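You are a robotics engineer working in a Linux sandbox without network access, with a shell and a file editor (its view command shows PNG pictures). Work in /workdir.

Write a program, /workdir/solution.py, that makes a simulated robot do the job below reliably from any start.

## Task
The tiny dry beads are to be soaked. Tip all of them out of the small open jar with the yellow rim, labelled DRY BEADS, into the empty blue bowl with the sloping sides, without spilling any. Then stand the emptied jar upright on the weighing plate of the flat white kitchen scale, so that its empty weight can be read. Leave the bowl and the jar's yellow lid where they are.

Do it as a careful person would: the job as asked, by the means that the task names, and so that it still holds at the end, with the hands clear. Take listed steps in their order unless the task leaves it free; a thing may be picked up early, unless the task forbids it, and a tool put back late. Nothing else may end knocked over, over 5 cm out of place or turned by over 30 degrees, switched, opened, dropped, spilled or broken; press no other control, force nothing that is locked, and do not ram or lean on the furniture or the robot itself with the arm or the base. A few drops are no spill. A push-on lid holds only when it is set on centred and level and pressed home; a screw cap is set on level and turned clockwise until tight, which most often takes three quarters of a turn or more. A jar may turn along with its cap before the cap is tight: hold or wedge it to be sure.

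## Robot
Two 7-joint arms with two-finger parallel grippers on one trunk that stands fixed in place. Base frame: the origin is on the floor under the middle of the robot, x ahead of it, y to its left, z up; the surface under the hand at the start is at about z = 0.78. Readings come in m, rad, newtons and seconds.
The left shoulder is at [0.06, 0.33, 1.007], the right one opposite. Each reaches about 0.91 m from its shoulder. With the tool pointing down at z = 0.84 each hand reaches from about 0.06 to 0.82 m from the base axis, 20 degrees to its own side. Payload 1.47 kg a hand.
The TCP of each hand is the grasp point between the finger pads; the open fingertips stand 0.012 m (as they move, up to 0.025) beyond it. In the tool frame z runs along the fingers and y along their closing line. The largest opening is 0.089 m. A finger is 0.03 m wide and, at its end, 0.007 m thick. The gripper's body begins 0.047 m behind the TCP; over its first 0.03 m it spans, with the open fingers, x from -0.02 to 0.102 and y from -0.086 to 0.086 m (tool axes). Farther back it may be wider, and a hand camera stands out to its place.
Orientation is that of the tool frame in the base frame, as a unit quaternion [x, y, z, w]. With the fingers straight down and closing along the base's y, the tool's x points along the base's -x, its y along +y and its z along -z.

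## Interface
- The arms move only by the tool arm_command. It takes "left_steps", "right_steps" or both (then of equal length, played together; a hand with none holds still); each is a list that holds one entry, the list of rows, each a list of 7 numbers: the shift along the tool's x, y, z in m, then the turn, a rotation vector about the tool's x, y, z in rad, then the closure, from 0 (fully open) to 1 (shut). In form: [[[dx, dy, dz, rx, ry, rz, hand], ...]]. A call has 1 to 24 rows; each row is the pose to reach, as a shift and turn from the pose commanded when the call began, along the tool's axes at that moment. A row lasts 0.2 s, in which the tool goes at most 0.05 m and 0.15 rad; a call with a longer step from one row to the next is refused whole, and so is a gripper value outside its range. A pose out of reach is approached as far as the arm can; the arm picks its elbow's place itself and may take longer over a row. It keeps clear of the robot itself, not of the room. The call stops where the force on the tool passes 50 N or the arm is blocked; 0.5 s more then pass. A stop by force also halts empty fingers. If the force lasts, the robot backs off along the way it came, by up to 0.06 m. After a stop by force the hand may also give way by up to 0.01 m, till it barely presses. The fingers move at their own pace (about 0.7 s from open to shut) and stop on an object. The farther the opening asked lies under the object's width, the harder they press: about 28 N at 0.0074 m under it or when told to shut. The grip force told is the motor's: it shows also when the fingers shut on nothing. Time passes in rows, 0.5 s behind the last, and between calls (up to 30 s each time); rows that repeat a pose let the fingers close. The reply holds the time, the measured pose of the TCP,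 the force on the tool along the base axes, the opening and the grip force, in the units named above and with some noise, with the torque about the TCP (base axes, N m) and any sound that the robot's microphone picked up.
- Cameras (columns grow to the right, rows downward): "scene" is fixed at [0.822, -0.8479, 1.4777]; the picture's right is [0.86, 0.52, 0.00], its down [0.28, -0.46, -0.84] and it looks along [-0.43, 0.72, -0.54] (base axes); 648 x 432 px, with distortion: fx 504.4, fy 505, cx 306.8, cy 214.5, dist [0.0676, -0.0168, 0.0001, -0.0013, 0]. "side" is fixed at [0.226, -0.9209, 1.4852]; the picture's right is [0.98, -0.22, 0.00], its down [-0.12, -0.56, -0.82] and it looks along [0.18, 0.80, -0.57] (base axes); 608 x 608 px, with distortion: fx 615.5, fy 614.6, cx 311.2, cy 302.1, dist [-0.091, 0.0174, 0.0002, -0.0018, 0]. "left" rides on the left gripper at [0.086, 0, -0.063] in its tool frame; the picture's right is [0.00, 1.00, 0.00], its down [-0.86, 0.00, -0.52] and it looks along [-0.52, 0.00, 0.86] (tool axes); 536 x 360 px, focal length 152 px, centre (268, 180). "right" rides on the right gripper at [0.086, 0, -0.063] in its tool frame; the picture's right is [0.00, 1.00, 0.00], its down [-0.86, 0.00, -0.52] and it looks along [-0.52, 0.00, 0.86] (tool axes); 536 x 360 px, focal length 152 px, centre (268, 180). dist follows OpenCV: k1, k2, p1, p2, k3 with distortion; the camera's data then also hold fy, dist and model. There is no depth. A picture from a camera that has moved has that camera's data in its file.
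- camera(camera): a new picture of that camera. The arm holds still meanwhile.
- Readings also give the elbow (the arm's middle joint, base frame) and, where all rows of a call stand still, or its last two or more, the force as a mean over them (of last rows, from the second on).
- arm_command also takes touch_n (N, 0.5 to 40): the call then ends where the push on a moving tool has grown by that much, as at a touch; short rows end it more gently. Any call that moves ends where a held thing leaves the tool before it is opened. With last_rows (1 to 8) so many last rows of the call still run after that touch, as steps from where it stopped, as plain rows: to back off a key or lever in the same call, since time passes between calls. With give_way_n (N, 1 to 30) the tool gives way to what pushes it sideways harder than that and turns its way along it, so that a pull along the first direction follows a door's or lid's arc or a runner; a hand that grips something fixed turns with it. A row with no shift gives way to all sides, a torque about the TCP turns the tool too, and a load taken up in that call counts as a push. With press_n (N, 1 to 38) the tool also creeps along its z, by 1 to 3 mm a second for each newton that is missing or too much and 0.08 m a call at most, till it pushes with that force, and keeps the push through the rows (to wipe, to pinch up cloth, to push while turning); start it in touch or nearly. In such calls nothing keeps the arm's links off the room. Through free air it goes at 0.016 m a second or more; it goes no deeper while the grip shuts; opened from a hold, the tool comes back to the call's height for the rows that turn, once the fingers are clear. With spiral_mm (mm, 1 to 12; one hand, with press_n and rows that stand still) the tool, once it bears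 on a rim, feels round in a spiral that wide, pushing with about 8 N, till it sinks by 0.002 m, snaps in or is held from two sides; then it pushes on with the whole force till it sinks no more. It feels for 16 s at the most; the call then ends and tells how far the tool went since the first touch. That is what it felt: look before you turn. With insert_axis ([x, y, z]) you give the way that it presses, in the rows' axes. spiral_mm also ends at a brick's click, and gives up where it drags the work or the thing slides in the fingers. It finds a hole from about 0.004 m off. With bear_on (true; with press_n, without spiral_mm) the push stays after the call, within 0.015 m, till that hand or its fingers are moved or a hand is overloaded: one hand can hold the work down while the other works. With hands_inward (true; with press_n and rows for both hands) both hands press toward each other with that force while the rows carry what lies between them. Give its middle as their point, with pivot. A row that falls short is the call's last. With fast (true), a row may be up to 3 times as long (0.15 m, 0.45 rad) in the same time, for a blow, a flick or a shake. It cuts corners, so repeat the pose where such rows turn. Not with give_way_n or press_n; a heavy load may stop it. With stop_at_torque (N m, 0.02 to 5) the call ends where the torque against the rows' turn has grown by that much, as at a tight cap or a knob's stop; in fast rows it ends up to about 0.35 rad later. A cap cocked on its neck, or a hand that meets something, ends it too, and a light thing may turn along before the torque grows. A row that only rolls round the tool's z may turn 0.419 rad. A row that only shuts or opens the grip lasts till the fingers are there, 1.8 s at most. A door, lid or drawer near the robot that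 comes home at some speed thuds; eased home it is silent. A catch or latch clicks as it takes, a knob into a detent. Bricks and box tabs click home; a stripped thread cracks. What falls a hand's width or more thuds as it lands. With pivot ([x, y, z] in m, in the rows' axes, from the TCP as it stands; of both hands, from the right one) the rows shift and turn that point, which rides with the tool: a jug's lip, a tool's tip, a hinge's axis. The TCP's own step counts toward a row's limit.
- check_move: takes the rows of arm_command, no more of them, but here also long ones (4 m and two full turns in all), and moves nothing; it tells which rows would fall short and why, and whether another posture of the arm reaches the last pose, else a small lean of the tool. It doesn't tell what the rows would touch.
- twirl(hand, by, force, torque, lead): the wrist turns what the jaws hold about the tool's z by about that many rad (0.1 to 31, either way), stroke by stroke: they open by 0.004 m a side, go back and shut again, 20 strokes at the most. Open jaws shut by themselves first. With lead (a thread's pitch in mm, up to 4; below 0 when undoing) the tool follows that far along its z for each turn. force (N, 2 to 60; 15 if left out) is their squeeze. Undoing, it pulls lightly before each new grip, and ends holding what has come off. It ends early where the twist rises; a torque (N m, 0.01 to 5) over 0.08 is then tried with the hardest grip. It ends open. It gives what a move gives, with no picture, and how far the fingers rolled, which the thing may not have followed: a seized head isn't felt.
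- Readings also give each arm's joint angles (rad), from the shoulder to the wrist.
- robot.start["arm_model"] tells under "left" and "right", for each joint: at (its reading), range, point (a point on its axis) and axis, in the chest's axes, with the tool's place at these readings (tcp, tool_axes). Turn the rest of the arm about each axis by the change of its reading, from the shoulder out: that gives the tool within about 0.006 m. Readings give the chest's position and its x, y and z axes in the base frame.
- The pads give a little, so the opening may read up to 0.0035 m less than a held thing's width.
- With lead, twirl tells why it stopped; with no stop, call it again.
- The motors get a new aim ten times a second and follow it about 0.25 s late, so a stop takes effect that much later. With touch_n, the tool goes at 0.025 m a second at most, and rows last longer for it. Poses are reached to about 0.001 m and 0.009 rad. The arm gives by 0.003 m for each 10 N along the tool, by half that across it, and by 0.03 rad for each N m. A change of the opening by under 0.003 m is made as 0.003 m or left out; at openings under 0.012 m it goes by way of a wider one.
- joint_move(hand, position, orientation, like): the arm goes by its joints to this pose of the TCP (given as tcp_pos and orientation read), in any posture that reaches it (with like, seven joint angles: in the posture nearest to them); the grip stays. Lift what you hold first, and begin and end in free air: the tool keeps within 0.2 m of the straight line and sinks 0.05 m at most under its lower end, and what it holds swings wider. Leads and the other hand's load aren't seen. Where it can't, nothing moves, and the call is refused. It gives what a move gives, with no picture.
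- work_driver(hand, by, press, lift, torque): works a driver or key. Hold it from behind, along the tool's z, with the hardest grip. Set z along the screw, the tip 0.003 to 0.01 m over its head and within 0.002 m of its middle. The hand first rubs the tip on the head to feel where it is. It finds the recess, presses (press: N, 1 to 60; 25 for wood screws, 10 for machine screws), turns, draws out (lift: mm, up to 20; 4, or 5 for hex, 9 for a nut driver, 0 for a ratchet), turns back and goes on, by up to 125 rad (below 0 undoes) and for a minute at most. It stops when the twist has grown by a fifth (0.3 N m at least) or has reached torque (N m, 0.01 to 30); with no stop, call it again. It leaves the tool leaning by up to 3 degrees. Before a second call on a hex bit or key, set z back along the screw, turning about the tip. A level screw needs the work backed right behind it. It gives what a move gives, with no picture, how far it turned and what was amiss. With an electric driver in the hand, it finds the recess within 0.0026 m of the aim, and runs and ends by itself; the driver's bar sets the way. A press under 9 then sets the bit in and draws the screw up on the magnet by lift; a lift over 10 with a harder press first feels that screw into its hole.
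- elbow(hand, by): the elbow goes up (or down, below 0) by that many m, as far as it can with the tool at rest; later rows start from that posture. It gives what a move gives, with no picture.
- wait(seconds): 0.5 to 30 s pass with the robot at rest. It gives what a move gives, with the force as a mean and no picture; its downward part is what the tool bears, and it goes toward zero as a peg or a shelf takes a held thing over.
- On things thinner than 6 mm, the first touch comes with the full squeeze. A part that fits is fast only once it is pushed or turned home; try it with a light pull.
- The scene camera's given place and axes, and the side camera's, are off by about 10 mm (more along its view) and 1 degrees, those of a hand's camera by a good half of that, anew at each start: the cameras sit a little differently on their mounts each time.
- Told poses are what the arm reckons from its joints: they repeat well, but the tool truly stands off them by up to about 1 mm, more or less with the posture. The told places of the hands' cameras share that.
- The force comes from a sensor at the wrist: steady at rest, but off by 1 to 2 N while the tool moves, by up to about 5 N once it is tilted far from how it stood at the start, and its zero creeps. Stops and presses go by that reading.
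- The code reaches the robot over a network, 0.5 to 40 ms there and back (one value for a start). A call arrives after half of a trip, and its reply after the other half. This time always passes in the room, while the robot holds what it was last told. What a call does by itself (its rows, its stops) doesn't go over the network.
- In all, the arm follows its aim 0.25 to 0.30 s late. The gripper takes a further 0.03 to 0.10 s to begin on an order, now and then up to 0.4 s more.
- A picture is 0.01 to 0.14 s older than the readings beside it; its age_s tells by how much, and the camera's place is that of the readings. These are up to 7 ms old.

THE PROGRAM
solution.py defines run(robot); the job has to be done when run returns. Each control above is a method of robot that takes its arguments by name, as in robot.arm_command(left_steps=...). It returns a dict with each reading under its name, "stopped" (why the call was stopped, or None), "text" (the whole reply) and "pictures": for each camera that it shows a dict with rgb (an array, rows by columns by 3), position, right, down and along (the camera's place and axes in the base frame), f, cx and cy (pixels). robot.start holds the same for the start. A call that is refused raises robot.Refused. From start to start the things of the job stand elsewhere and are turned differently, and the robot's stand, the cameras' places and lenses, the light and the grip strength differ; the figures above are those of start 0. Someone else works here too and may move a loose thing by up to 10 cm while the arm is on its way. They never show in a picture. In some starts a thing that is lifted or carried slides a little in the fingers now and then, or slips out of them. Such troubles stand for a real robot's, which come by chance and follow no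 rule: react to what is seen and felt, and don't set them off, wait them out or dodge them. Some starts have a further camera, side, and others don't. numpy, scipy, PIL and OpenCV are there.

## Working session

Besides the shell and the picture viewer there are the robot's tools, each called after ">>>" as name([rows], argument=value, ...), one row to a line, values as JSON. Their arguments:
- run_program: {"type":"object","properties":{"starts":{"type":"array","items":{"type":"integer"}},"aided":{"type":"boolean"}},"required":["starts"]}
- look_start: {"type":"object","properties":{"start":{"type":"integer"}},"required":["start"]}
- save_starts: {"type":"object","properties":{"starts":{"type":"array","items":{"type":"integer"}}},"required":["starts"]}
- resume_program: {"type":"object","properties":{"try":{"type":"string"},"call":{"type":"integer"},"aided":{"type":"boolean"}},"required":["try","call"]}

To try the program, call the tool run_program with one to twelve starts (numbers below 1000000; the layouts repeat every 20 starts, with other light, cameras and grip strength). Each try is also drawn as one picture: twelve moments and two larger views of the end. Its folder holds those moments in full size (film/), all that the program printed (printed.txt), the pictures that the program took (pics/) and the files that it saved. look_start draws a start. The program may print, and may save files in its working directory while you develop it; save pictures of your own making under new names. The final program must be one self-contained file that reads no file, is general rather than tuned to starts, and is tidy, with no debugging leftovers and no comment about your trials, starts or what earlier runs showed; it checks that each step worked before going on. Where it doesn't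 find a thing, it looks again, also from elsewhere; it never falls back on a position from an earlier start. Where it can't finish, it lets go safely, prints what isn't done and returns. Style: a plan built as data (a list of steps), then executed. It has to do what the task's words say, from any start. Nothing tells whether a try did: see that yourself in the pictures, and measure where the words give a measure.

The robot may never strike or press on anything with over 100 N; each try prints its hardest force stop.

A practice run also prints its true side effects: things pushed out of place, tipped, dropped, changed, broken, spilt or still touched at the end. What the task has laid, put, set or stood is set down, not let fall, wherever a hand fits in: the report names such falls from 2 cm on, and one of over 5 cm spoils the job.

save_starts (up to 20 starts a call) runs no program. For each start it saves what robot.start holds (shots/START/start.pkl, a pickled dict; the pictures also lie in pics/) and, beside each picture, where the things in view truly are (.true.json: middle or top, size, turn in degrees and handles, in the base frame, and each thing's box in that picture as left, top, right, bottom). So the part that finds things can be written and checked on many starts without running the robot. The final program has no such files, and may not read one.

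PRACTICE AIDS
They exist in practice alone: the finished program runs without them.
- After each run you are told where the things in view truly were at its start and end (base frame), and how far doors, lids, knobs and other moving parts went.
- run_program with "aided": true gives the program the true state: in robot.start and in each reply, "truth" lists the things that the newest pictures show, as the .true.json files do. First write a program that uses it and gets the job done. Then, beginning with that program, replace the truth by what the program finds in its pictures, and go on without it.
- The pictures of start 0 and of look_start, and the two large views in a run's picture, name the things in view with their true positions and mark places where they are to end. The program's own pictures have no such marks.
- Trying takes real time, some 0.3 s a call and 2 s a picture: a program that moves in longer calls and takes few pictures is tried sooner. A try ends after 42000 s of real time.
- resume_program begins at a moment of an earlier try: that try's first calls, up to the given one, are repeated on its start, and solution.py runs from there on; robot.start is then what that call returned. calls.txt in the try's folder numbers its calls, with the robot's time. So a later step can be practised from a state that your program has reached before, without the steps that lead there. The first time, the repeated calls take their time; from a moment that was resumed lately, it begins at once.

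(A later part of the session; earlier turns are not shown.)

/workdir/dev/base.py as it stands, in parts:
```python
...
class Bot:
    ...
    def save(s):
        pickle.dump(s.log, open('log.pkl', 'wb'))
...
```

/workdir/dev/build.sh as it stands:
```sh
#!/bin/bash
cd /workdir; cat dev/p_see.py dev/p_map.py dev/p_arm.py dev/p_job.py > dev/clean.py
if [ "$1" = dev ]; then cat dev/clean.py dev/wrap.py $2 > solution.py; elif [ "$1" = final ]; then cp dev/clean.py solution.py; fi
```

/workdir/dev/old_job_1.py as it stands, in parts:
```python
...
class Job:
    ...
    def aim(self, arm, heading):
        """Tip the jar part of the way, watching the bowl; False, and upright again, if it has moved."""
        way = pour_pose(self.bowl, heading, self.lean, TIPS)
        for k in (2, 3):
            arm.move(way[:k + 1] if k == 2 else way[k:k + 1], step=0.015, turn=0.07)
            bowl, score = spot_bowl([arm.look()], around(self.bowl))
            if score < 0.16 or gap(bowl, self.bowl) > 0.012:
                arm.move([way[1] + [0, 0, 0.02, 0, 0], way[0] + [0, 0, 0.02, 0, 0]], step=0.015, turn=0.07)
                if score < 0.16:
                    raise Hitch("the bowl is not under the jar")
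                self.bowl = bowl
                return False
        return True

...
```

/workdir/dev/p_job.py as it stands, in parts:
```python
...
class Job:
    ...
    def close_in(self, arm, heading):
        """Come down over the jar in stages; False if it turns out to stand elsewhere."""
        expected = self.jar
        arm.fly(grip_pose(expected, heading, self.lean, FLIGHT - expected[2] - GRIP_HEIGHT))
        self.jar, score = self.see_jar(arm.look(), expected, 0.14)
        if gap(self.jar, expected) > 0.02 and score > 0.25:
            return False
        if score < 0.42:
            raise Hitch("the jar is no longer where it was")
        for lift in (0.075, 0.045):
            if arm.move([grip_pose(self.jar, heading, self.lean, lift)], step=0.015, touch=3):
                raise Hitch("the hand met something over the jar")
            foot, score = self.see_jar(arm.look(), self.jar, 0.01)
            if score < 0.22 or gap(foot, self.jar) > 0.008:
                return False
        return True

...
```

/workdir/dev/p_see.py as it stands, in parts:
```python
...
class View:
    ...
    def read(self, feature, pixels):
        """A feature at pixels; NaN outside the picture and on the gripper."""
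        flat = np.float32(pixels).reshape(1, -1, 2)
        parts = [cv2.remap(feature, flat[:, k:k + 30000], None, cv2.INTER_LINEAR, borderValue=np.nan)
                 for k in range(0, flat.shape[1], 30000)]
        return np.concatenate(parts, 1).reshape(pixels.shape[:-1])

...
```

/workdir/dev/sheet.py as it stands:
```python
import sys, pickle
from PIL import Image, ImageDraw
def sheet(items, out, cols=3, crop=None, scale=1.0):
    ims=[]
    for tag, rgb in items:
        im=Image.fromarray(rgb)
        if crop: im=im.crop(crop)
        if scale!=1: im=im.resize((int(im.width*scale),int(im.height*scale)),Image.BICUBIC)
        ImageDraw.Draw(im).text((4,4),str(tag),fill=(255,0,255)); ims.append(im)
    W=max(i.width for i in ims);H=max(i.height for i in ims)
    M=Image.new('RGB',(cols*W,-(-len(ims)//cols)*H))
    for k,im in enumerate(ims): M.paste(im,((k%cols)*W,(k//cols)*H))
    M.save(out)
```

>>> run_program(starts=[141,151,152,153,154,155,156,157,158,159,160,161], aided=true)

```text
start 141: the program ran to its end; ended at 144 s after 76 calls; force stops 0; side effects: none; picture: runs/016_start141/film.png
truly, at the start (base frame, m): dry beads jar middle [0.299, -0.158, 0.806], turned 66.0 degrees; soaking bowl middle [0.519, 0.135, 0.81], turned -126.0 degrees; kitchen scale pan top [0.835, 0.09, 0.798], turned -90.0 degrees; dry beads jar lid middle [0.43, -0.35, 0.786], turned -90.0 degrees
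truly, at the end (base frame, m): dry beads jar middle [0.837, 0.091, 0.824], turned 82.0 degrees; soaking bowl middle [0.519, 0.135, 0.81], turned -126.0 degrees; kitchen scale pan top [0.835, 0.09, 0.798], turned -90.0 degrees; dry beads jar lid middle [0.43, -0.35, 0.786], turned -90.0 degrees
truly, parts that move: kitchen scale tare button slides from 0 (shut) to 2 (open) mm: -0 at the start, -0 to -0 on the way, -0 at the end; dial turns from 0 (shut) to 355 (open) degrees: 0 at the start, 0 to 0 on the way, 0 at the end; top craft drawer unit drawer slides from 0 (shut) to 365 (open) mm: 0 at the start, 0 to 0 on the way, 0 at the end
[144s] Done: the beads are in the bowl, the jar is on the scale.

start 151: the program ran to its end; ended at 164 s after 90 calls; force stops 0; side effects: none; picture: runs/016_start151/film.png
truly, at the start (base frame, m): dry beads jar middle [0.633, 0.015, 0.806], turned -160.0 degrees; soaking bowl middle [0.453, 0.004, 0.81], turned -81.0 degrees; kitchen scale pan top [0.806, 0.19, 0.798], turned -90.0 degrees; dry beads jar lid middle [0.43, -0.25, 0.786], turned -90.0 degrees
truly, at the end (base frame, m): dry beads jar middle [0.809, 0.188, 0.824], turned -86.0 degrees; soaking bowl middle [0.453, 0.004, 0.81], turned -81.0 degrees; kitchen scale pan top [0.806, 0.19, 0.798], turned -90.0 degrees; dry beads jar lid middle [0.43, -0.25, 0.786], turned -90.0 degrees
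truly, parts that move: kitchen scale tare button slides from 0 (shut) to 2 (open) mm: -0 at the start, -0 to -0 on the way, -0 at the end; dial turns from 0 (shut) to 355 (open) degrees: 0 at the start, 0 to 0 on the way, 0 at the end; top craft drawer unit drawer slides from 0 (shut) to 365 (open) mm: 0 at the start, 0 to 0 on the way, 0 at the end
[50s] Could not tip the beads into the bowl: the jar left the fingers.
[164s] Done: the beads are in the bowl, the jar is on the scale.

start 152: the program ran to its end; ended at 124 s after 65 calls; force stops 0; side effects: none; picture: runs/016_start152/film.png
truly, at the start (base frame, m): dry beads jar middle [0.33, -0.351, 0.806], turned 143.0 degrees; soaking bowl middle [0.588, 0.024, 0.81], turned -6.0 degrees; kitchen scale pan top [0.818, 0.075, 0.798], turned -90.0 degrees
truly, at the end (base frame, m): dry beads jar middle [0.821, 0.07, 0.824], turned -150.0 degrees; soaking bowl middle [0.588, 0.024, 0.81], turned -6.0 degrees; kitchen scale pan top [0.818, 0.075, 0.798], turned -90.0 degrees; dry beads jar lid middle [0.48, -0.3, 0.786], turned -90.0 degrees
truly, parts that move: kitchen scale tare button slides from 0 (shut) to 2 (open) mm: -0 at the start, -0 to -0 on the way, -0 at the end; dial turns from 0 (shut) to 355 (open) degrees: 0 at the start, 0 to 0 on the way, 0 at the end; top craft drawer unit drawer slides from 0 (shut) to 365 (open) mm: 0 at the start, 0 to 0 on the way, 0 at the end
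[124s] Done: the beads are in the bowl, the jar is on the scale.

start 153: the program ran to its end; ended at 118 s after 61 calls; force stops 0; side effects: none; picture: runs/016_start153/film.png
truly, at the start (base frame, m): dry beads jar middle [0.392, -0.175, 0.806], turned -97.0 degrees; soaking bowl middle [0.334, 0.132, 0.81], turned 125.0 degrees; kitchen scale pan top [0.715, 0.09, 0.798], turned -90.0 degrees; spoon middle [0.502, -0.24, 0.789], turned -82.0 degrees; dry beads jar lid middle [0.43, -0.35, 0.786], turned -90.0 degrees; bead bowl middle [0.637, -0.24, 0.808], turned -90.0 degrees
truly, at the end (base frame, m): dry beads jar middle [0.717, 0.091, 0.824], turned 60.0 degrees; soaking bowl middle [0.334, 0.132, 0.81], turned 125.0 degrees; kitchen scale pan top [0.715, 0.09, 0.798], turned -90.0 degrees; dry beads jar lid middle [0.43, -0.35, 0.786], turned -90.0 degrees
truly, parts that move: kitchen scale tare button slides from 0 (shut) to 2 (open) mm: -0 at the start, -0 to -0 on the way, -0 at the end; dial turns from 0 (shut) to 355 (open) degrees: 0 at the start, 0 to 0 on the way, 0 at the end; top craft drawer unit drawer slides from 0 (shut) to 365 (open) mm: 0 at the start, 0 to 0 on the way, 0 at the end
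[118s] Done: the beads are in the bowl, the jar is on the scale.

start 154: the program ran to its end; ended at 117 s after 59 calls; force stops 0; side effects: none; picture: runs/016_start154/film.png
truly, at the start (base frame, m): dry beads jar middle [0.312, -0.155, 0.806], turned 156.0 degrees; soaking bowl middle [0.31, 0.164, 0.81], turned -98.0 degrees; kitchen scale pan top [0.719, 0.14, 0.798], turned -90.0 degrees; spoon middle [0.506, -0.19, 0.789], turned -82.0 degrees; dry beads jar lid middle [0.43, -0.3, 0.786], turned -90.0 degrees
truly, at the end (base frame, m): dry beads jar middle [0.721, 0.145, 0.824], turned 36.0 degrees; soaking bowl middle [0.31, 0.164, 0.81], turned -98.0 degrees; kitchen scale pan top [0.719, 0.14, 0.798], turned -90.0 degrees; dry beads jar lid middle [0.43, -0.3, 0.786], turned -90.0 degrees
truly, parts that move: kitchen scale tare button slides from 0 (shut) to 2 (open) mm: -0 at the start, -0 to -0 on the way, -0 at the end; dial turns from 0 (shut) to 355 (open) degrees: 0 at the start, 0 to 0 on the way, 0 at the end; top craft drawer unit drawer slides from 0 (shut) to 365 (open) mm: 0 at the start, 0 to 0 on the way, 0 at the end
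[117s] Done: the beads are in the bowl, the jar is on the scale.

start 155: the program ran to its end; ended at 143 s after 78 calls; force stops 0; side effects: none; picture: runs/016_start155/film.png
truly, at the start (base frame, m): dry beads jar middle [0.229, -0.275, 0.806], turned 8.0 degrees; soaking bowl middle [0.423, -0.002, 0.81], turned -49.0 degrees; kitchen scale pan top [0.783, 0.14, 0.798], turned -90.0 degrees; dry beads jar lid middle [0.38, -0.3, 0.786], turned -90.0 degrees; spoon middle [0.57, -0.19, 0.789], turned -82.0 degrees
truly, at the end (base frame, m): dry beads jar middle [0.786, 0.142, 0.824], turned -67.0 degrees; soaking bowl middle [0.423, -0.002, 0.81], turned -49.0 degrees; kitchen scale pan top [0.783, 0.14, 0.798], turned -90.0 degrees; dry beads jar lid middle [0.38, -0.3, 0.786], turned -90.0 degrees; orange tape liner middle [0.585, -0.551, 0.79], its own corners [[0.531, -0.529, 0.79], [0.535, -0.58, 0.79], [0.64, -0.572, 0.79], [0.636, -0.521, 0.79]], 100% lying open; clear phone case middle [0.599, -0.549, 0.785], turned -86.0 degrees; phone middle [0.599, -0.549, 0.785], turned -86.0 degrees; gift card middle [0.66, 0.48, 0.871], turned -86.0 degrees; water bead pouch middle [0.597, -0.436, 0.786]
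truly, parts that move: kitchen scale tare button slides from 0 (shut) to 2 (open) mm: -0 at the start, -0 to -0 on the way, -0 at the end; top craft drawer unit drawer slides from 0 (shut) to 365 (open) mm: 0 at the start, 0 to 0 on the way, 0 at the end; dial turns from 0 (shut) to 355 (open) degrees: 0 at the start, 0 to 0 on the way, 0 at the end
[143s] Done: the beads are in the bowl, the jar is on the scale.

start 156: the program ran to its end; ended at 120 s after 62 calls; force stops 0; side effects: none; picture: runs/016_start156/film.png
truly, at the start (base frame, m): dry beads jar middle [0.582, -0.391, 0.806], turned 147.0 degrees; soaking bowl middle [0.479, 0.122, 0.81], turned -62.0 degrees; kitchen scale pan top [0.767, 0.09, 0.798], turned -90.0 degrees
truly, at the end (base frame, m): dry beads jar middle [0.771, 0.093, 0.824], turned 159.0 degrees; soaking bowl middle [0.479, 0.122, 0.81], turned -62.0 degrees; kitchen scale pan top [0.767, 0.09, 0.798], turned -90.0 degrees; dry beads jar lid middle [0.48, -0.35, 0.786], turned -90.0 degrees
truly, parts that move: kitchen scale tare button slides from 0 (shut) to 2 (open) mm: -0 at the start, -0 to -0 on the way, -0 at the end; dial turns from 0 (shut) to 355 (open) degrees: 0 at the start, 0 to 0 on the way, 0 at the end; top craft drawer unit drawer slides from 0 (shut) to 365 (open) mm: 0 at the start, 0 to 0 on the way, 0 at the end
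[120s] Done: the beads are in the bowl, the jar is on the scale.

start 157: the program ran to its end; ended at 204 s after 108 calls; force stops 0; side effects: none; picture: runs/016_start157/film.png
truly, at the start (base frame, m): dry beads jar middle [0.666, -0.396, 0.806], turned -38.0 degrees; soaking bowl middle [0.466, -0.103, 0.81], turned -98.0 degrees; kitchen scale pan top [0.846, 0.09, 0.798], turned -90.0 degrees
truly, at the end (base frame, m): dry beads jar middle [0.846, 0.092, 0.824], turned -17.0 degrees; soaking bowl middle [0.466, -0.103, 0.81], turned -98.0 degrees; kitchen scale pan top [0.846, 0.09, 0.798], turned -90.0 degrees; dry beads jar lid middle [0.43, -0.35, 0.786], turned -90.0 degrees
truly, parts that move: kitchen scale tare button slides from 0 (shut) to 2 (open) mm: -0 at the start, -0 to -0 on the way, -0 at the end; dial turns from 0 (shut) to 355 (open) degrees: 0 at the start, 0 to 0 on the way, 0 at the end; rubber roll turns from 0 (shut) to 360 (open) degrees: 0 at the start, 0 to 0 on the way, 0 at the end; top craft drawer unit drawer slides from 0 (shut) to 365 (open) mm: 0 at the start, 0 to 0 on the way, 0 at the end; ink pad lid turns from 0 (shut) to 176 (open) degrees: 176 at the start, 176 to 176 on the way, 176 at the end
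[128s] Could not stand the jar on the scale: the jar left the fingers.
[204s] Done: the beads are in the bowl, the jar is on the scale.

start 158: the program ran to its end; ended at 118 s after 60 calls; force stops 0; side effects: none; picture: runs/016_start158/film.png
truly, at the start (base frame, m): dry beads jar middle [0.385, -0.415, 0.806], turned 117.0 degrees; soaking bowl middle [0.508, 0.132, 0.81], turned 127.0 degrees; kitchen scale pan top [0.768, 0.076, 0.798], turned -90.0 degrees; dry beads jar lid middle [0.43, -0.3, 0.786], turned -90.0 degrees; spoon middle [0.555, -0.254, 0.789], turned -82.0 degrees; kitchen scale tare button middle [0.664, 0.021, 0.799], slid to -0.0 (shut 0.0, open 0.002)
truly, at the end (base frame, m): dry beads jar middle [0.766, 0.08, 0.824], turned -164.0 degrees; soaking bowl middle [0.508, 0.132, 0.81], turned 127.0 degrees; kitchen scale pan top [0.768, 0.076, 0.798], turned -90.0 degrees; dry beads jar lid middle [0.43, -0.3, 0.786], turned -90.0 degrees
truly, parts that move: kitchen scale tare button slides from 0 (shut) to 2 (open) mm: -0 at the start, -0 to -0 on the way, -0 at the end; dial turns from 0 (shut) to 355 (open) degrees: 0 at the start, 0 to 0 on the way, 0 at the end
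[118s] Done: the beads are in the bowl, the jar is on the scale.

start 159: the program ran to its end; ended at 123 s after 61 calls; force stops 0; side effects: none; picture: runs/016_start159/film.png
truly, at the start (base frame, m): dry beads jar middle [0.402, -0.43, 0.806], turned -142.0 degrees; soaking bowl middle [0.551, 0.177, 0.81], turned 51.0 degrees; kitchen scale pan top [0.818, 0.08, 0.798], turned -90.0 degrees; dry beads jar lid middle [0.48, -0.3, 0.786], turned -90.0 degrees; spoon middle [0.605, -0.25, 0.789], turned -82.0 degrees
truly, at the end (base frame, m): dry beads jar middle [0.818, 0.081, 0.824], turned -99.0 degrees; soaking bowl middle [0.551, 0.177, 0.81], turned 51.0 degrees; kitchen scale pan top [0.818, 0.08, 0.798], turned -90.0 degrees; dry beads jar lid middle [0.48, -0.3, 0.786], turned -90.0 degrees
truly, parts that move: kitchen scale tare button slides from 0 (shut) to 2 (open) mm: -0 at the start, -0 to -0 on the way, -0 at the end; dial turns from 0 (shut) to 355 (open) degrees: 0 at the start, 0 to 0 on the way, 0 at the end; top craft drawer unit drawer slides from 0 (shut) to 365 (open) mm: 0 at the start, 0 to 0 on the way, 0 at the end
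[123s] Done: the beads are in the bowl, the jar is on the scale.

start 160: the program ran to its end; ended at 177 s after 92 calls; force stops 0; side effects: none; picture: runs/016_start160/film.png
truly, at the start (base frame, m): dry beads jar middle [0.401, -0.462, 0.806], turned 12.0 degrees; soaking bowl middle [0.315, 0.047, 0.81], turned 110.0 degrees; kitchen scale pan top [0.719, 0.09, 0.798], turned -90.0 degrees; kitchen scale tare button middle [0.615, 0.035, 0.799], slid to -0.0 (shut 0.0, open 0.002); dry beads jar lid middle [0.43, -0.35, 0.786], turned -90.0 degrees; kitchen scale middle [0.701, 0.09, 0.789], turned -90.0 degrees; spoon middle [0.506, -0.24, 0.789], turned -82.0 degrees
truly, at the end (base frame, m): dry beads jar middle [0.72, 0.089, 0.824], turned -53.0 degrees; soaking bowl middle [0.315, 0.047, 0.81], turned 110.0 degrees; kitchen scale pan top [0.719, 0.09, 0.798], turned -90.0 degrees; dry beads jar lid middle [0.43, -0.35, 0.786], turned -90.0 degrees
truly, parts that move: kitchen scale tare button slides from 0 (shut) to 2 (open) mm: -0 at the start, -0 to -0 on the way, -0 at the end; dial turns from 0 (shut) to 355 (open) degrees: 0 at the start, 0 to 0 on the way, 0 at the end; top craft drawer unit drawer slides from 0 (shut) to 365 (open) mm: 0 at the start, 0 to 0 on the way, 0 at the end
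[57s] Could not tip the beads into the bowl: the jar left the fingers.
[177s] Done: the beads are in the bowl, the jar is on the scale.

start 161: the program ran to its end; ended at 125 s after 64 calls; force stops 0; side effects: none; picture: runs/016_start161/film.png
truly, at the start (base frame, m): dry beads jar middle [0.299, -0.158, 0.806], turned 66.0 degrees; soaking bowl middle [0.519, 0.135, 0.81], turned -126.0 degrees; kitchen scale pan top [0.835, 0.09, 0.798], turned -90.0 degrees; dry beads jar lid middle [0.43, -0.35, 0.786], turned -90.0 degrees; spoon middle [0.622, -0.24, 0.789], turned -82.0 degrees
truly, at the end (base frame, m): dry beads jar middle [0.836, 0.089, 0.824], turned -172.0 degrees; soaking bowl middle [0.519, 0.135, 0.81], turned -126.0 degrees; kitchen scale pan top [0.835, 0.09, 0.798], turned -90.0 degrees; dry beads jar lid middle [0.43, -0.35, 0.786], turned -90.0 degrees
truly, parts that move: kitchen scale tare button slides from 0 (shut) to 2 (open) mm: -0 at the start, -0 to -0 on the way, -0 at the end; dial turns from 0 (shut) to 355 (open) degrees: 0 at the start, 0 to 0 on the way, 0 at the end; top craft drawer unit drawer slides from 0 (shut) to 365 (open) mm: 0 at the start, 0 to 0 on the way, 0 at the end
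[125s] Done: the beads are in the bowl, the jar is on the scale.
```

```bash
cd /workdir && python3 dev/digest.py 016 && cat > dev/ends.py <<'EOF'
"""ends.py RUNPREFIX... : per try, the last hand picture (jar on the scale) and the end view of the film"""
import sys,glob,json,numpy as np
from PIL import Image, ImageDraw
tiles=[]
for d in sorted(sum((glob.glob(f'/workdir/runs/{p}_start*') for p in sys.argv[1:]),[])):
    f=sorted(glob.glob(d+'/pics/*.png'))[-1]
    a=Image.open(f).crop((158,40,378,260))
    t=Image.new('RGB',(220,220)); t.paste(a,(0,0)); ImageDraw.Draw(t).text((3,3),d.split('start')[1],fill=(255,0,255)); tiles.append(t)
cols=6; M=Image.new('RGB',(cols*224,-(-len(tiles)//cols)*224))
for k,t in enumerate(tiles): M.paste(t,(k%cols*224,k//cols*224))
M.save('/workdir/view/ends.png')
EOF
python3 dev/ends.py 016; ls runs/016_start157 runs/016_start157/film
```

```text
016_start141 jar 0.44/0.83/0.40/0.87/0.84 bowl 0.78/0.35 scale 0.74/0.86 beads [0.462, 0.0] ease 0.07 slide 1 | plan rrl
016_start151 jar 0.25/0.68/0.48/0.89/0.87 bowl 0.71/0.30 scale 0.66/0.76 beads [0.472, 0.0] ease 0.46 slide 3 | plan ll; SLIP#29 3s z0.887 pour/carry; plan ll
016_start152 jar 0.19/0.78/0.43/0.73/0.57 bowl 0.58/0.29 scale 0.55/0.72 beads [0.314, 0.0] ease 0.92 slide 1 | plan ll
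016_start153 jar 0.40/0.55/0.26/0.85/0.72 bowl 0.74/0.33 scale 0.80/0.77 beads [0.182, 0.0] ease 0.66 slide 2 | plan rr
016_start154 jar 0.44/0.78/0.42/0.93/0.78 bowl 0.63/0.31 scale 0.76/0.77 beads [0.443, 0.0] ease 0.47 slide 1 | plan rr
016_start155 jar 0.32/0.83/0.55/0.85/0.90 bowl 0.77/0.33 scale 0.74/0.86 beads [0.526, 0.0] ease 0.95 slide 2 | plan rrl
016_start156 jar 0.36/0.75/0.52/0.88/0.77 bowl 0.64/0.35 scale 0.61/0.81 beads [0.25, 0.0] ease 0.62 slide 3 | plan rr
016_start157 jar 0.32/0.71/0.49/0.87/0.78 bowl 0.62/0.35 scale 0.78/0.78 beads [0.583, 0.0] ease 0.56 slide 3 | plan rll; SLIP#66 36s z0.857 weigh/carry; plan l
016_start158 jar 0.41/0.82/0.54/0.93/0.85 bowl 0.71/0.38 scale 0.76/0.84 beads [0.408, 0.0] ease 0.29 slide 5 | plan rr
016_start159 jar 0.42/0.85/0.63/0.90/0.85 bowl 0.82/0.42 scale 0.81/0.74 beads [0.467, 0.0] ease 0.55 slide 11 | plan ll
016_start160 jar 0.19/0.66/0.42/0.86/0.74 bowl 0.71/0.33 scale 0.76/0.73 beads [0.535, 0.0] ease 0.58 slide 13 | plan rr; SLIP#31 3s z0.857 pour/carry; plan rr
016_start161 jar 0.36/0.68/0.72/0.92/0.85 bowl 0.78/0.33 scale 0.79/0.78 beads [0.191, 0.0] ease 0.10 slide 6 | plan ll
runs/016_start157:
calls.txt
film
film.png
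log.pkl
pics
printed.txt
solution.py
trace.txt

runs/016_start157/film:
00_0s.png
01_19s.png
02_31s.png
03_55s.png
04_65s.png
05_82s.png
06_94s.png
07_114s.png
08_128s.png
09_156s.png
10_175s.png
11_204s.png
```

View /workdir/view/ends.png

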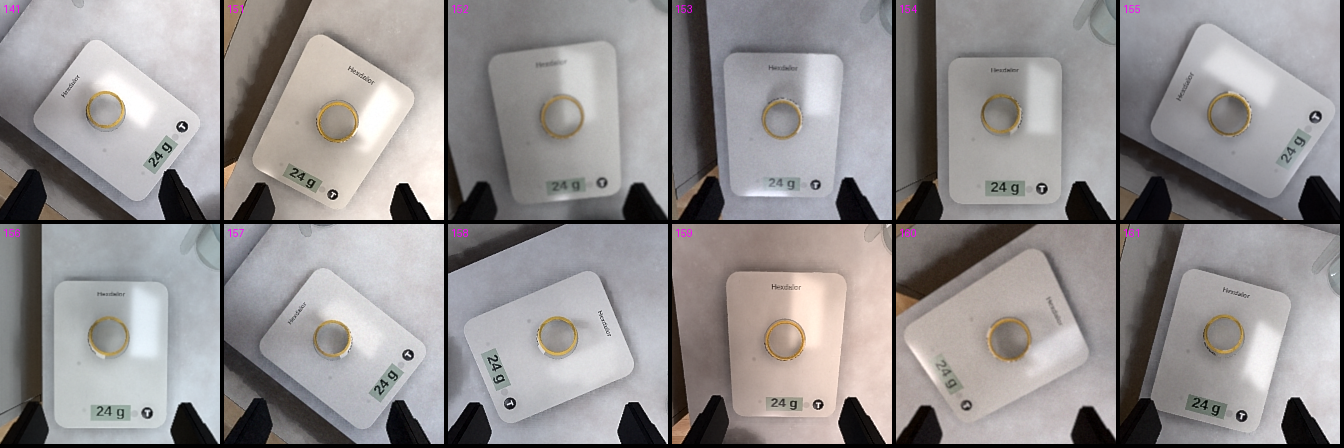

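View /workdir/runs/016_start151/film.png

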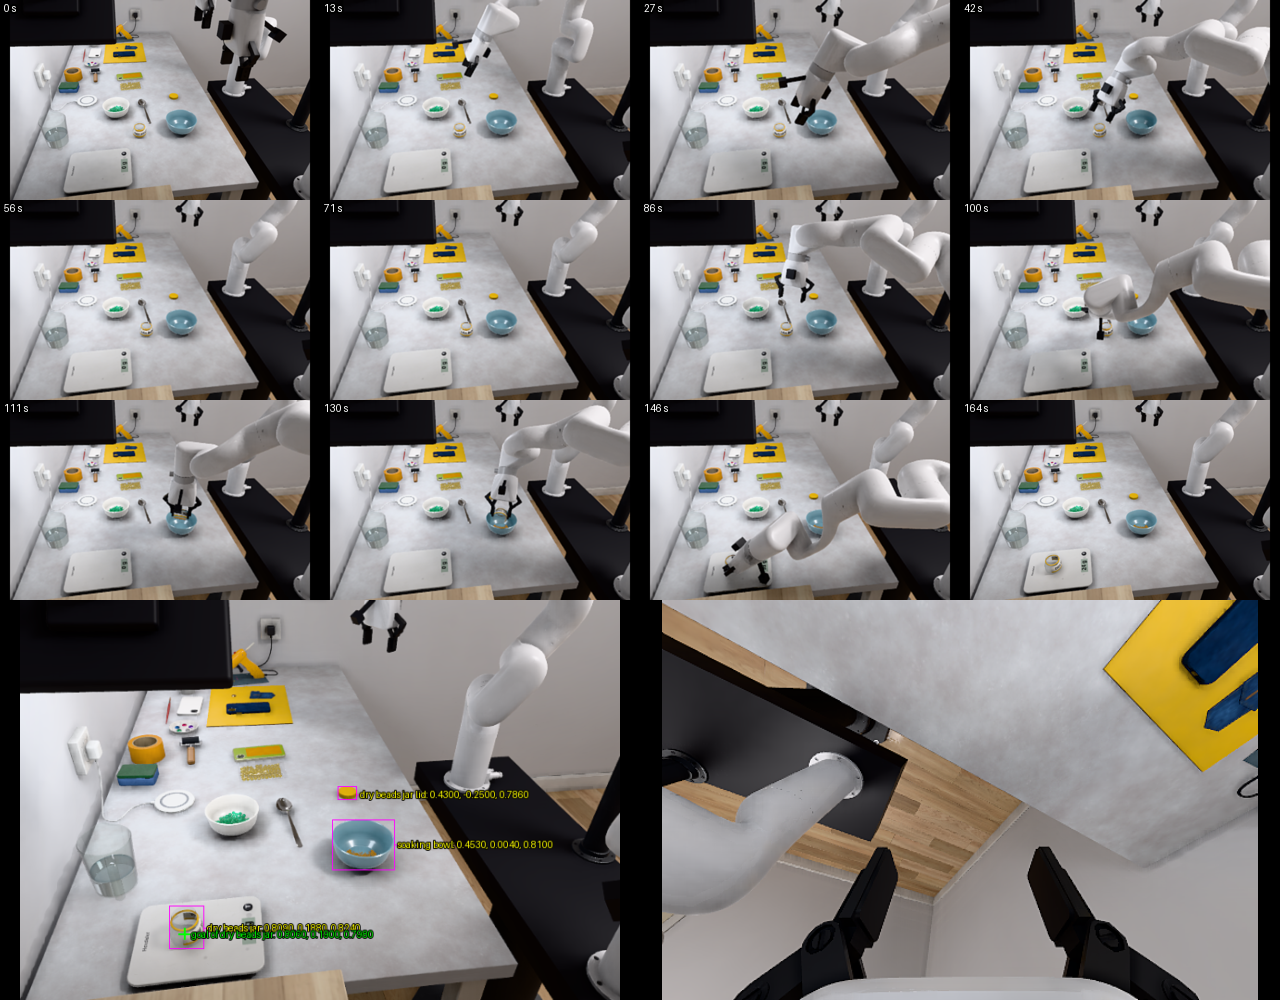

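```bash
cd /workdir && cat dev/show.py && grep -n -A1 "PIC" runs/016_start153/trace.txt | grep -v "^--" | cut -c1-170 | sed -n 10,40p; grep -h -A1 "close_in$" runs/01[2-6]*/trace.txt | grep -o "scores [0-9.]*" | cut -d' ' -f2 | sort -n | head -20 | paste -sd' '
```

```text
"""show.py RUN idx,idx,... [cols] [scale] [crop]"""
import sys, pickle, glob
sys.path.insert(0,'/workdir/dev')
from sheet import sheet
items=[]
for spec in sys.argv[1].split('+'):
    run,idx=spec.split(':')
    L=pickle.load(open(sorted(glob.glob(f'/workdir/runs/*_start{run}/log.pkl'))[-1],'rb'))
    for k in idx.split(','):
        e=L[int(k)]; items.append((f"{run}:{k} {e['tag']}",e['pic']['rgb']))
cols=int(sys.argv[2]) if len(sys.argv)>2 else 3
scale=float(sys.argv[3]) if len(sys.argv)>3 else 1
crop=tuple(map(int,sys.argv[4].split(','))) if len(sys.argv)>4 else None
sheet(items,'/workdir/view/s.png',cols,crop,scale)
17- 17   33.2 l  survey/fly: [0.42  0.081 1.02 ] hd 90 ln -10 w 0.0888 ease 2.32  
18: 18        PIC 5 left survey
19-             spot_bowl [0.336 0.131 0.839] 0.74 err [ 2.    -0.833]
25: 22        PIC 6 right survey/take_stock/look_over
26-             spot_jars [ 0.394 -0.174  0.78 ] err [2.    1.333] scores 0.55 0.15 0.12 0.04
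29: 24        PIC 7 right pick_up/close_in
30-             spot_jars [ 0.391 -0.173  0.78 ] err [-0.583  1.833] scores 0.80 0.17 0.10 0.09
32: 26        PIC 8 right pick_up/close_in
33-             spot_jars [ 0.392 -0.172  0.78 ] err [-0.333  2.583] scores 0.73
35: 28        PIC 9 right pick_up/close_in
36-             spot_jars [ 0.392 -0.172  0.78 ] err [-0.333  2.667] scores 0.26
44: 36        PIC 10 right pour/aim
45-             spot_bowl [0.337 0.134 0.839] 0.33 err [3.167 2.   ]
47: 38        PIC 11 right pour/aim
48-             spot_bowl [0.336 0.132 0.839] 0.49 err [2.167 0.333]
55: 45        PIC 12 right pour
56-             bead_share 0.182
61: 50        PIC 13 right weigh
62-             spot_scale [ 0.61   0.033 -0.032] 0.77 err [-0.21  -4.928]
67: 55        PIC 14 right weigh/set_down
68-             spot_jars [0.717 0.091 0.798] err [-0.161 -0.267] scores 0.85 0.28 0.13
71: 58        PIC 15 right check_jar/look_over
72-             spot_scale [ 0.611  0.034 -0.009] 0.72 err [-0.816 -1.568]
0.26 0.37 0.38 0.39 0.40 0.41 0.42 0.42 0.42 0.42 0.43 0.43 0.43 0.43 0.45 0.45 0.46 0.46 0.47 0.48
```

```bash
cd /workdir && python3 dev/show.py 153:7,8,9,12+154:9,12 3 1 && for d in runs/01[2-6]*; do grep -A1 "close_in$" $d/trace.txt | grep -o "scores [0-9.]*" | cut -d' ' -f2 | head -3 | paste -sd' '; done | awk '{a=a" "$1; b=b" "$2; c=c" "$3} END{print a; print b; print c}'
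```

```text
 0.72 0.92 0.94 0.83 0.76 0.81 0.70 0.84 0.87 0.73 0.81 0.90 0.87 0.84 0.91 0.85 0.70 0.86 0.80 0.92 0.92 0.84 0.92 0.83 0.90 0.90 0.88 0.87 0.87 0.79 0.81 0.84 0.84 0.80 0.90 0.93 0.80 0.79 0.90 0.90 0.82 0.91
 0.80 0.92 0.95 0.92 0.73 0.73 0.72 0.94 0.75 0.73 0.73 0.85 0.85 0.89 0.91 0.87 0.76 0.83 0.90 0.81 0.96 0.81 0.94 0.74 0.85 0.74 0.94 0.95 0.71 0.69 0.76 0.87 0.77 0.73 0.92 0.93 0.77 0.78 0.86 0.91 0.79 0.94
 0.42 0.63 0.50 0.43 0.43 0.51 0.38 0.69 0.49 0.42 0.37 0.56 0.54 0.46 0.47 0.86 0.78 0.55 0.89 0.50 0.70 0.39 0.63 0.56 0.65 0.51 0.54 0.71 0.45 0.41 0.40 0.48 0.43 0.26 0.42 0.69 0.52 0.69 0.54 0.63 0.43 0.72
```

View /workdir/view/s.png

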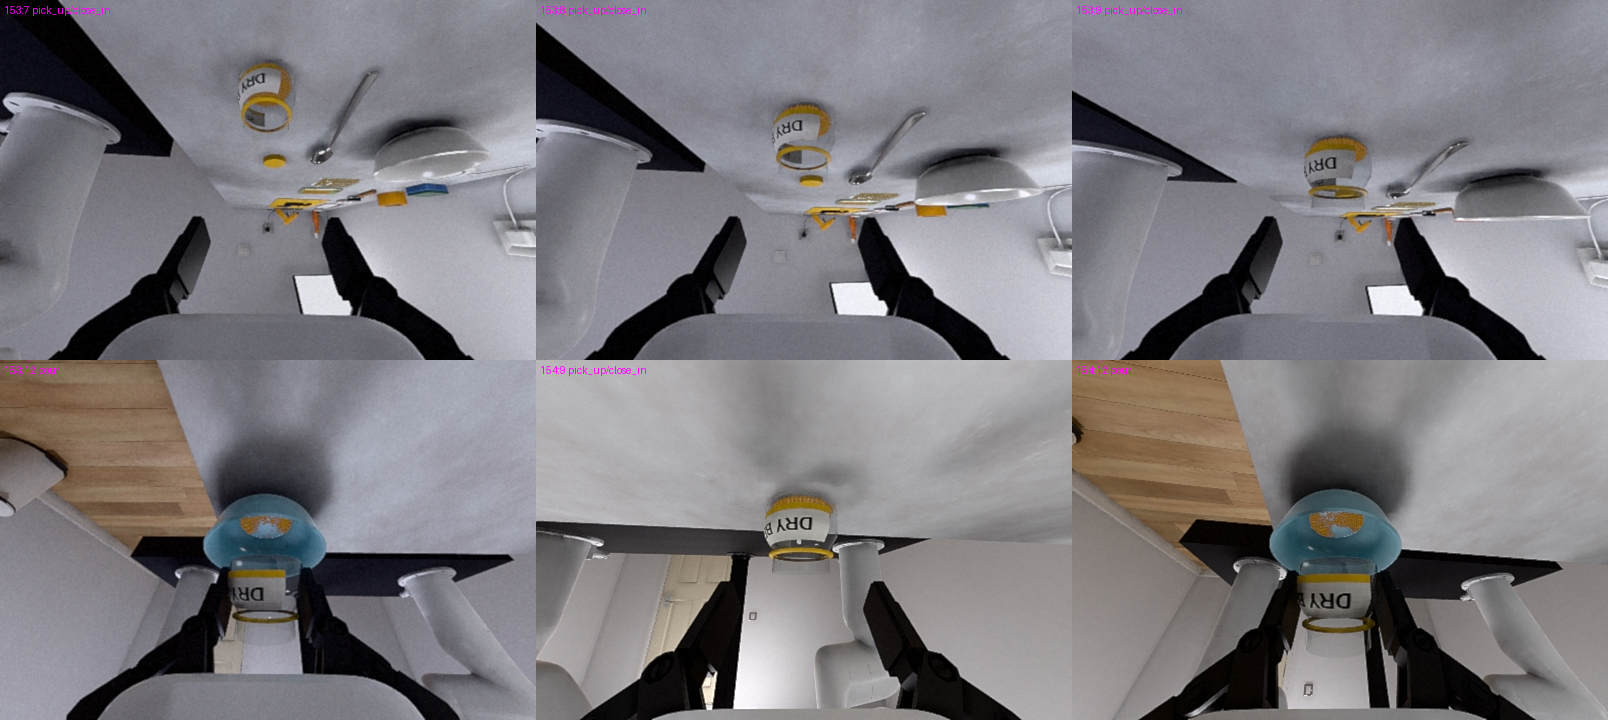

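```bash
cd /workdir && ls runs | awk -F_ '{a[$1]=a[$1]" "$2} END{for(k in a) print k, a[k]}' | sort | sed 's/start//g' | cut -c1-200; grep -il "moved" runs/00*/printed.txt runs/01[01]*/printed.txt 2>/dev/null | head -20; grep -ih "moved" runs/00*/printed.txt runs/01[01]*/printed.txt 2>/dev/null | cut -c1-200 | head -20
```

```text
002  16
003  2
004  12 3
005  0 1 3 4
006  10 11 12 13 14 15 17 5 6 7 8 9
007  100 101 102 103 104 105 106 107 108 109
008  110 111 112 113 114 115 116 117 118 119
009  120 121
010  121
011  121 122 123 124 125 126
012  121 122 123 124
013  125 126 127 128 129 130 131 132
014  133 134 135 136 137 138 139 140
015  141 142 143 144 145 146 147 148 149 150
016  141 151 152 153 154 155 156 157 158 159 160 161
runs/005_start3/printed.txt
runs/005_start4/printed.txt
runs/006_start12/printed.txt
runs/006_start13/printed.txt
runs/006_start14/printed.txt
runs/006_start15/printed.txt
runs/006_start17/printed.txt
runs/006_start8/printed.txt
!! JAR MOVED
!! JAR MOVED
['!! JAR MOVED']
['!! JAR MOVED']
Refused: row 1 steps farther than a row can; nothing moved
Refused: row 1 steps farther than a row can; nothing moved
Refused: row 1 steps farther than a row can; nothing moved
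['!! JAR MOVED']
```

```bash
cd /workdir && grep -l "JAR MOVED" runs/00*/printed.txt; python3 - <<'EOF'
s=open('dev/p_job.py').read()
s=s.replace("for lift in (0.075, 0.045):","for lift in (0.08, 0.05):").replace("if score < 0.22 or gap","if score < 0.16 or gap")
open('dev/p_job.py','w').write(s)
EOF
dev/build.sh dev; head -c 1500 runs/005_start3/printed.txt
```

```text
runs/005_start3/printed.txt
runs/005_start4/printed.txt
runs/006_start12/printed.txt
runs/006_start13/printed.txt
runs/006_start8/printed.txt
   3.1 l survey  jar [0.237, -0.078, 0.806] tilt 0 rel  lean 0 w 0.0888 elbow z 1.3019 q [ 1.02 -0.27 -0.46  1.97 -0.12  1.42 -0.97] model [-0.    1.42 -1.08]
   6.0 r survey  jar [0.237, -0.078, 0.806] tilt 0 rel  lean -0 w 0.0888 elbow z 1.3001 q [ 0.36 -0.35 -0.05  2.07 -0.02  1.42 -1.26] model [ 0.    1.42 -1.28]
   8.9 l survey  jar [0.237, -0.078, 0.806] tilt 0 rel  lean 10 w 0.0888 elbow z 1.1722 q [ 1.09 -1.12 -0.64  2.34 -0.68  1.65 -2.52] model [0.02 1.33 3.02]
  10.7 l park    jar [0.237, -0.078, 0.806] tilt 0 rel  lean 0 w 0.0888 elbow z 1.1718 q [ 0.74 -1.14 -0.46  2.24 -0.45  1.96 -2.09] model [-0.    1.73 -2.88]
  13.2 r survey  jar [0.237, -0.078, 0.806] tilt 0 rel  lean 0 w 0.0888 elbow z 1.303 q [ 0.3  -0.09  0.22  1.9   0.01  1.33  0.35] model [0.   1.33 0.36]
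   plan right -170.0 1.2
  15.4 r above   jar [0.237, -0.078, 0.806] tilt 0 rel  lean 42 w 0.0888 elbow z 1.3011 q [ 0.38 -0.01  0.29  2.12  0.34  1.69  0.43] model [0.33 1.69 0.43]
  16.5 r hover   jar [0.237, -0.078, 0.806] tilt 0 rel  lean 42 w 0.0888 elbow z 1.2919 q [0.39 0.12 0.3  2.22 0.31 1.47 0.39] model [0.34 1.49 0.36]
  19.9 r down    jar [0.237, -0.078, 0.806] tilt 0 rel [0.    0.    0.008] lean 42 w 0.0888 elbow z 1.2768 q [0.41 0.26 0.3  2.27 0.29 1.28 0.36] model [0.35 1.3  0.31]
  21.0 r grip    jar [0.237, -0.078, 0.807] tilt 0 rel [-0.    -0.     0.007] lean 42 w 0.0549 elbow z 1.2768 q [0.41 0.26 0.3  2.27 0.29 1.28 0.36] model [0.35 1.3  0.31]
  22.7 r lift    jar [0.237, -0.078, 
```

>>> run_program(starts=[3,4,8,12,13], aided=true)

```text
start 3: the program ran to its end; ended at 114 s after 60 calls; force stops 0; side effects: none; picture: runs/017_start3/film.png
truly, at the start (base frame, m): dry beads jar middle [0.237, -0.078, 0.806], turned -161.0 degrees; soaking bowl middle [0.361, 0.216, 0.81], turned 28.0 degrees; kitchen scale pan top [0.687, 0.19, 0.798], turned -90.0 degrees; spoon middle [0.474, -0.14, 0.789], turned -82.0 degrees; dry beads jar lid middle [0.38, -0.25, 0.786], turned -90.0 degrees; kitchen scale tare button middle [0.583, 0.135, 0.799], slid to -0.0 (shut 0.0, open 0.002); bead bowl middle [0.609, -0.14, 0.808], turned -90.0 degrees; kitchen scale middle [0.669, 0.19, 0.789], turned -90.0 degrees
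truly, at the end (base frame, m): dry beads jar middle [0.683, 0.187, 0.824], turned 8.0 degrees; soaking bowl middle [0.361, 0.216, 0.81], turned 28.0 degrees; kitchen scale pan top [0.687, 0.19, 0.798], turned -90.0 degrees; gift card middle [0.66, 0.53, 0.871], turned -86.0 degrees; dry beads jar lid middle [0.38, -0.25, 0.786], turned -90.0 degrees
truly, parts that move: kitchen scale tare button slides from 0 (shut) to 2 (open) mm: -0 at the start, -0 to -0 on the way, -0 at the end; dial turns from 0 (shut) to 355 (open) degrees: 0 at the start, 0 to 0 on the way, 0 at the end; top craft drawer unit drawer slides from 0 (shut) to 365 (open) mm: 0 at the start, 0 to 0 on the way, 0 at the end; ink pad lid turns from 0 (shut) to 176 (open) degrees: 176 at the start, 176 to 176 on the way, 176 at the end; second craft drawer unit drawer slides from 0 (shut) to 365 (open) mm: 0 at the start, 0 to 0 on the way, 0 at the end
[114s] Done: the beads are in the bowl, the jar is on the scale.

start 4: the program ran to its end; ended at 121 s after 62 calls; force stops 0; side effects: none; picture: runs/017_start4/film.png
truly, at the start (base frame, m): dry beads jar middle [0.276, 0.007, 0.806], turned -21.0 degrees; soaking bowl middle [0.335, -0.15, 0.81], turned -90.0 degrees; kitchen scale pan top [0.738, 0.14, 0.798], turned -90.0 degrees; dry beads jar lid middle [0.43, -0.3, 0.786], turned -90.0 degrees; spoon middle [0.525, -0.19, 0.789], turned -82.0 degrees; bead bowl middle [0.66, -0.19, 0.808], turned -90.0 degrees
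truly, at the end (base frame, m): dry beads jar middle [0.741, 0.141, 0.824], turned -171.0 degrees; soaking bowl middle [0.335, -0.15, 0.81], turned -90.0 degrees; kitchen scale pan top [0.738, 0.14, 0.798], turned -90.0 degrees; dry beads jar lid middle [0.43, -0.3, 0.786], turned -90.0 degrees
truly, parts that move: kitchen scale tare button slides from 0 (shut) to 2 (open) mm: -0 at the start, -0 to -0 on the way, -0 at the end; dial turns from 0 (shut) to 355 (open) degrees: 0 at the start, 0 to 0 on the way, 0 at the end; top craft drawer unit drawer slides from 0 (shut) to 365 (open) mm: 0 at the start, 0 to 0 on the way, 0 at the end
[121s] Done: the beads are in the bowl, the jar is on the scale.

start 8: the program ran to its end; ended at 141 s after 75 calls; force stops 0; side effects: none; picture: runs/017_start8/film.png
truly, at the start (base frame, m): dry beads jar middle [0.32, 0.004, 0.806], turned 46.0 degrees; soaking bowl middle [0.422, 0.192, 0.81], turned 135.0 degrees; kitchen scale pan top [0.821, 0.19, 0.798], turned -90.0 degrees; dry beads jar lid middle [0.43, -0.25, 0.786], turned -90.0 degrees; spoon middle [0.608, -0.14, 0.789], turned -82.0 degrees
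truly, at the end (base frame, m): dry beads jar middle [0.822, 0.191, 0.824], turned 128.0 degrees; soaking bowl middle [0.422, 0.192, 0.81], turned 135.0 degrees; kitchen scale pan top [0.821, 0.19, 0.798], turned -90.0 degrees; dry beads jar lid middle [0.43, -0.25, 0.786], turned -90.0 degrees
truly, parts that move: kitchen scale tare button slides from 0 (shut) to 2 (open) mm: -0 at the start, -0 to -0 on the way, -0 at the end; dial turns from 0 (shut) to 355 (open) degrees: 0 at the start, 0 to 0 on the way, 0 at the end; rubber roll turns from 0 (shut) to 360 (open) degrees: 0 at the start, 0 to 0 on the way, 0 at the end; top craft drawer unit drawer slides from 0 (shut) to 365 (open) mm: 0 at the start, 0 to 0 on the way, 0 at the end
[141s] Done: the beads are in the bowl, the jar is on the scale.

start 12: the program ran to its end; ended at 120 s after 61 calls; force stops 0; side effects: none; picture: runs/017_start12/film.png
truly, at the start (base frame, m): dry beads jar middle [0.33, -0.351, 0.806], turned 142.0 degrees; soaking bowl middle [0.588, 0.024, 0.81], turned -6.0 degrees; kitchen scale pan top [0.818, 0.075, 0.798], turned -90.0 degrees; dry beads jar lid middle [0.48, -0.3, 0.786], turned -90.0 degrees
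truly, at the end (base frame, m): dry beads jar middle [0.819, 0.075, 0.824], turned -150.0 degrees; soaking bowl middle [0.588, 0.024, 0.81], turned -6.0 degrees; kitchen scale pan top [0.818, 0.075, 0.798], turned -90.0 degrees; dry beads jar lid middle [0.48, -0.3, 0.786], turned -90.0 degrees
truly, parts that move: kitchen scale tare button slides from 0 (shut) to 2 (open) mm: -0 at the start, -0 to -0 on the way, -0 at the end; dial turns from 0 (shut) to 355 (open) degrees: 0 at the start, 0 to 0 on the way, 0 at the end; top craft drawer unit drawer slides from 0 (shut) to 365 (open) mm: 0 at the start, 0 to 0 on the way, 0 at the end
[120s] Done: the beads are in the bowl, the jar is on the scale.

start 13: the program ran to its end; ended at 117 s after 60 calls; force stops 0; side effects: none; picture: runs/017_start13/film.png
truly, at the start (base frame, m): dry beads jar middle [0.392, -0.175, 0.806], turned -97.0 degrees; soaking bowl middle [0.334, 0.132, 0.81], turned 125.0 degrees; kitchen scale pan top [0.715, 0.09, 0.798], turned -90.0 degrees; spoon middle [0.502, -0.24, 0.789], turned -82.0 degrees; dry beads jar lid middle [0.43, -0.35, 0.786], turned -90.0 degrees
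truly, at the end (base frame, m): dry beads jar middle [0.715, 0.093, 0.824], turned -94.0 degrees; soaking bowl middle [0.334, 0.132, 0.81], turned 125.0 degrees; kitchen scale pan top [0.715, 0.09, 0.798], turned -90.0 degrees; dry beads jar lid middle [0.43, -0.35, 0.786], turned -90.0 degrees
truly, parts that move: kitchen scale tare button slides from 0 (shut) to 2 (open) mm: -0 at the start, -0 to -0 on the way, -0 at the end; dial turns from 0 (shut) to 355 (open) degrees: 0 at the start, 0 to 0 on the way, 0 at the end; top craft drawer unit drawer slides from 0 (shut) to 365 (open) mm: 0 at the start, 0 to 0 on the way, 0 at the end
[117s] Done: the beads are in the bowl, the jar is on the scale.
```

```bash
cd /workdir && python3 dev/digest.py 017; for f in runs/005_start4 runs/006_start12 runs/006_start13 runs/006_start8 runs/005_start3; do echo $f; grep -B4 -A2 "JAR MOVED" $f/printed.txt | cut -c1-90; done; cat runs/005_start4/calls.txt | head -20 | cut -c1-160
```

```text
017_start12 jar 0.30/0.85/0.70/0.91/0.85 bowl 0.75/0.32 scale 0.74/0.60 beads [0.547, 0.0] ease 0.91 slide 1 | plan ll
017_start13 jar 0.25/0.63/0.71/0.91/0.81 bowl 0.73/0.37 scale 0.83/0.79 beads [0.477, 0.0] ease 0.62 slide 2 | plan rr
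017_start3 jar 0.33/0.80/0.57/0.83/0.70 bowl 0.53/0.38 scale 0.76/0.79 beads [0.5, 0.0] ease 0.53 slide 4 | plan ll
017_start4 jar 0.39/0.79/0.65/0.88/0.77 bowl 0.71/0.37 scale 0.72/0.81 beads [0.569, 0.0] ease 0.54 slide 2 | plan rr
017_start8 jar 0.38/0.72/0.83/0.90/0.88 bowl 0.72/0.43 scale 0.87/0.87 beads [0.627, 0.0] ease 0.72 slide 1 | plan rrl
runs/005_start4
  65.4 l survey  jar [0.42, 0.049, 0.806] tilt 0 rel  lean -0 w 0.0887 elbow z 1.3039 q [ 
   plan left 90.0 1.2
  68.0 l above   jar [0.42, 0.049, 0.806] tilt 0 rel  lean 34 w 0.0887 elbow z 1.2658 q [ 
  69.4 l hover   jar [0.398, -0.013, 0.806] tilt 0 rel  lean 34 w 0.0887 elbow z 1.2538 q 
!! JAR MOVED
  71.4 l         jar [0.39, -0.037, 0.806] tilt 0 rel  lean 34 w 0.0887 elbow z 1.2659 q [
   plan left 205.0 1.14
runs/006_start12
['!! JAR MOVED']
runs/006_start13
['!! JAR MOVED']
runs/006_start8
['!! JAR MOVED']
runs/005_start3
  60.2 l survey  jar [0.298, 0.01, 0.806] tilt 0 rel  lean 0 w 0.0888 elbow z 1.3039 q [ 0
   plan left 90.0 1.2
  63.2 l above   jar [0.298, 0.01, 0.806] tilt 0 rel  lean 34 w 0.0888 elbow z 1.282 q [ 0
  65.1 l hover   jar [0.312, 0.065, 0.806] tilt 0 rel  lean 34 w 0.0888 elbow z 1.2711 q [
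!! JAR MOVED
  66.2 l         jar [0.312, 0.065, 0.806] tilt 0 rel  lean 34 w 0.0888 elbow z 1.2829 q [
   plan left 90.0 1.2
1 3.0 s arm_command
2 3.0 s camera
3 6.0 s arm_command
4 6.0 s camera
5 9.0 s arm_command
6 9.0 s camera
7 10.8 s arm_command
8 13.3 s arm_command
9 13.4 s camera
10 15.8 s arm_command
11 15.8 s camera
12 17.0 s arm_command
13 17.0 s camera
14 20.4 s arm_command
15 20.4 s camera
16 21.6 s arm_command
17 21.6 s camera
18 23.4 s arm_command
19 23.4 s camera
20 27.2 s arm_command
```

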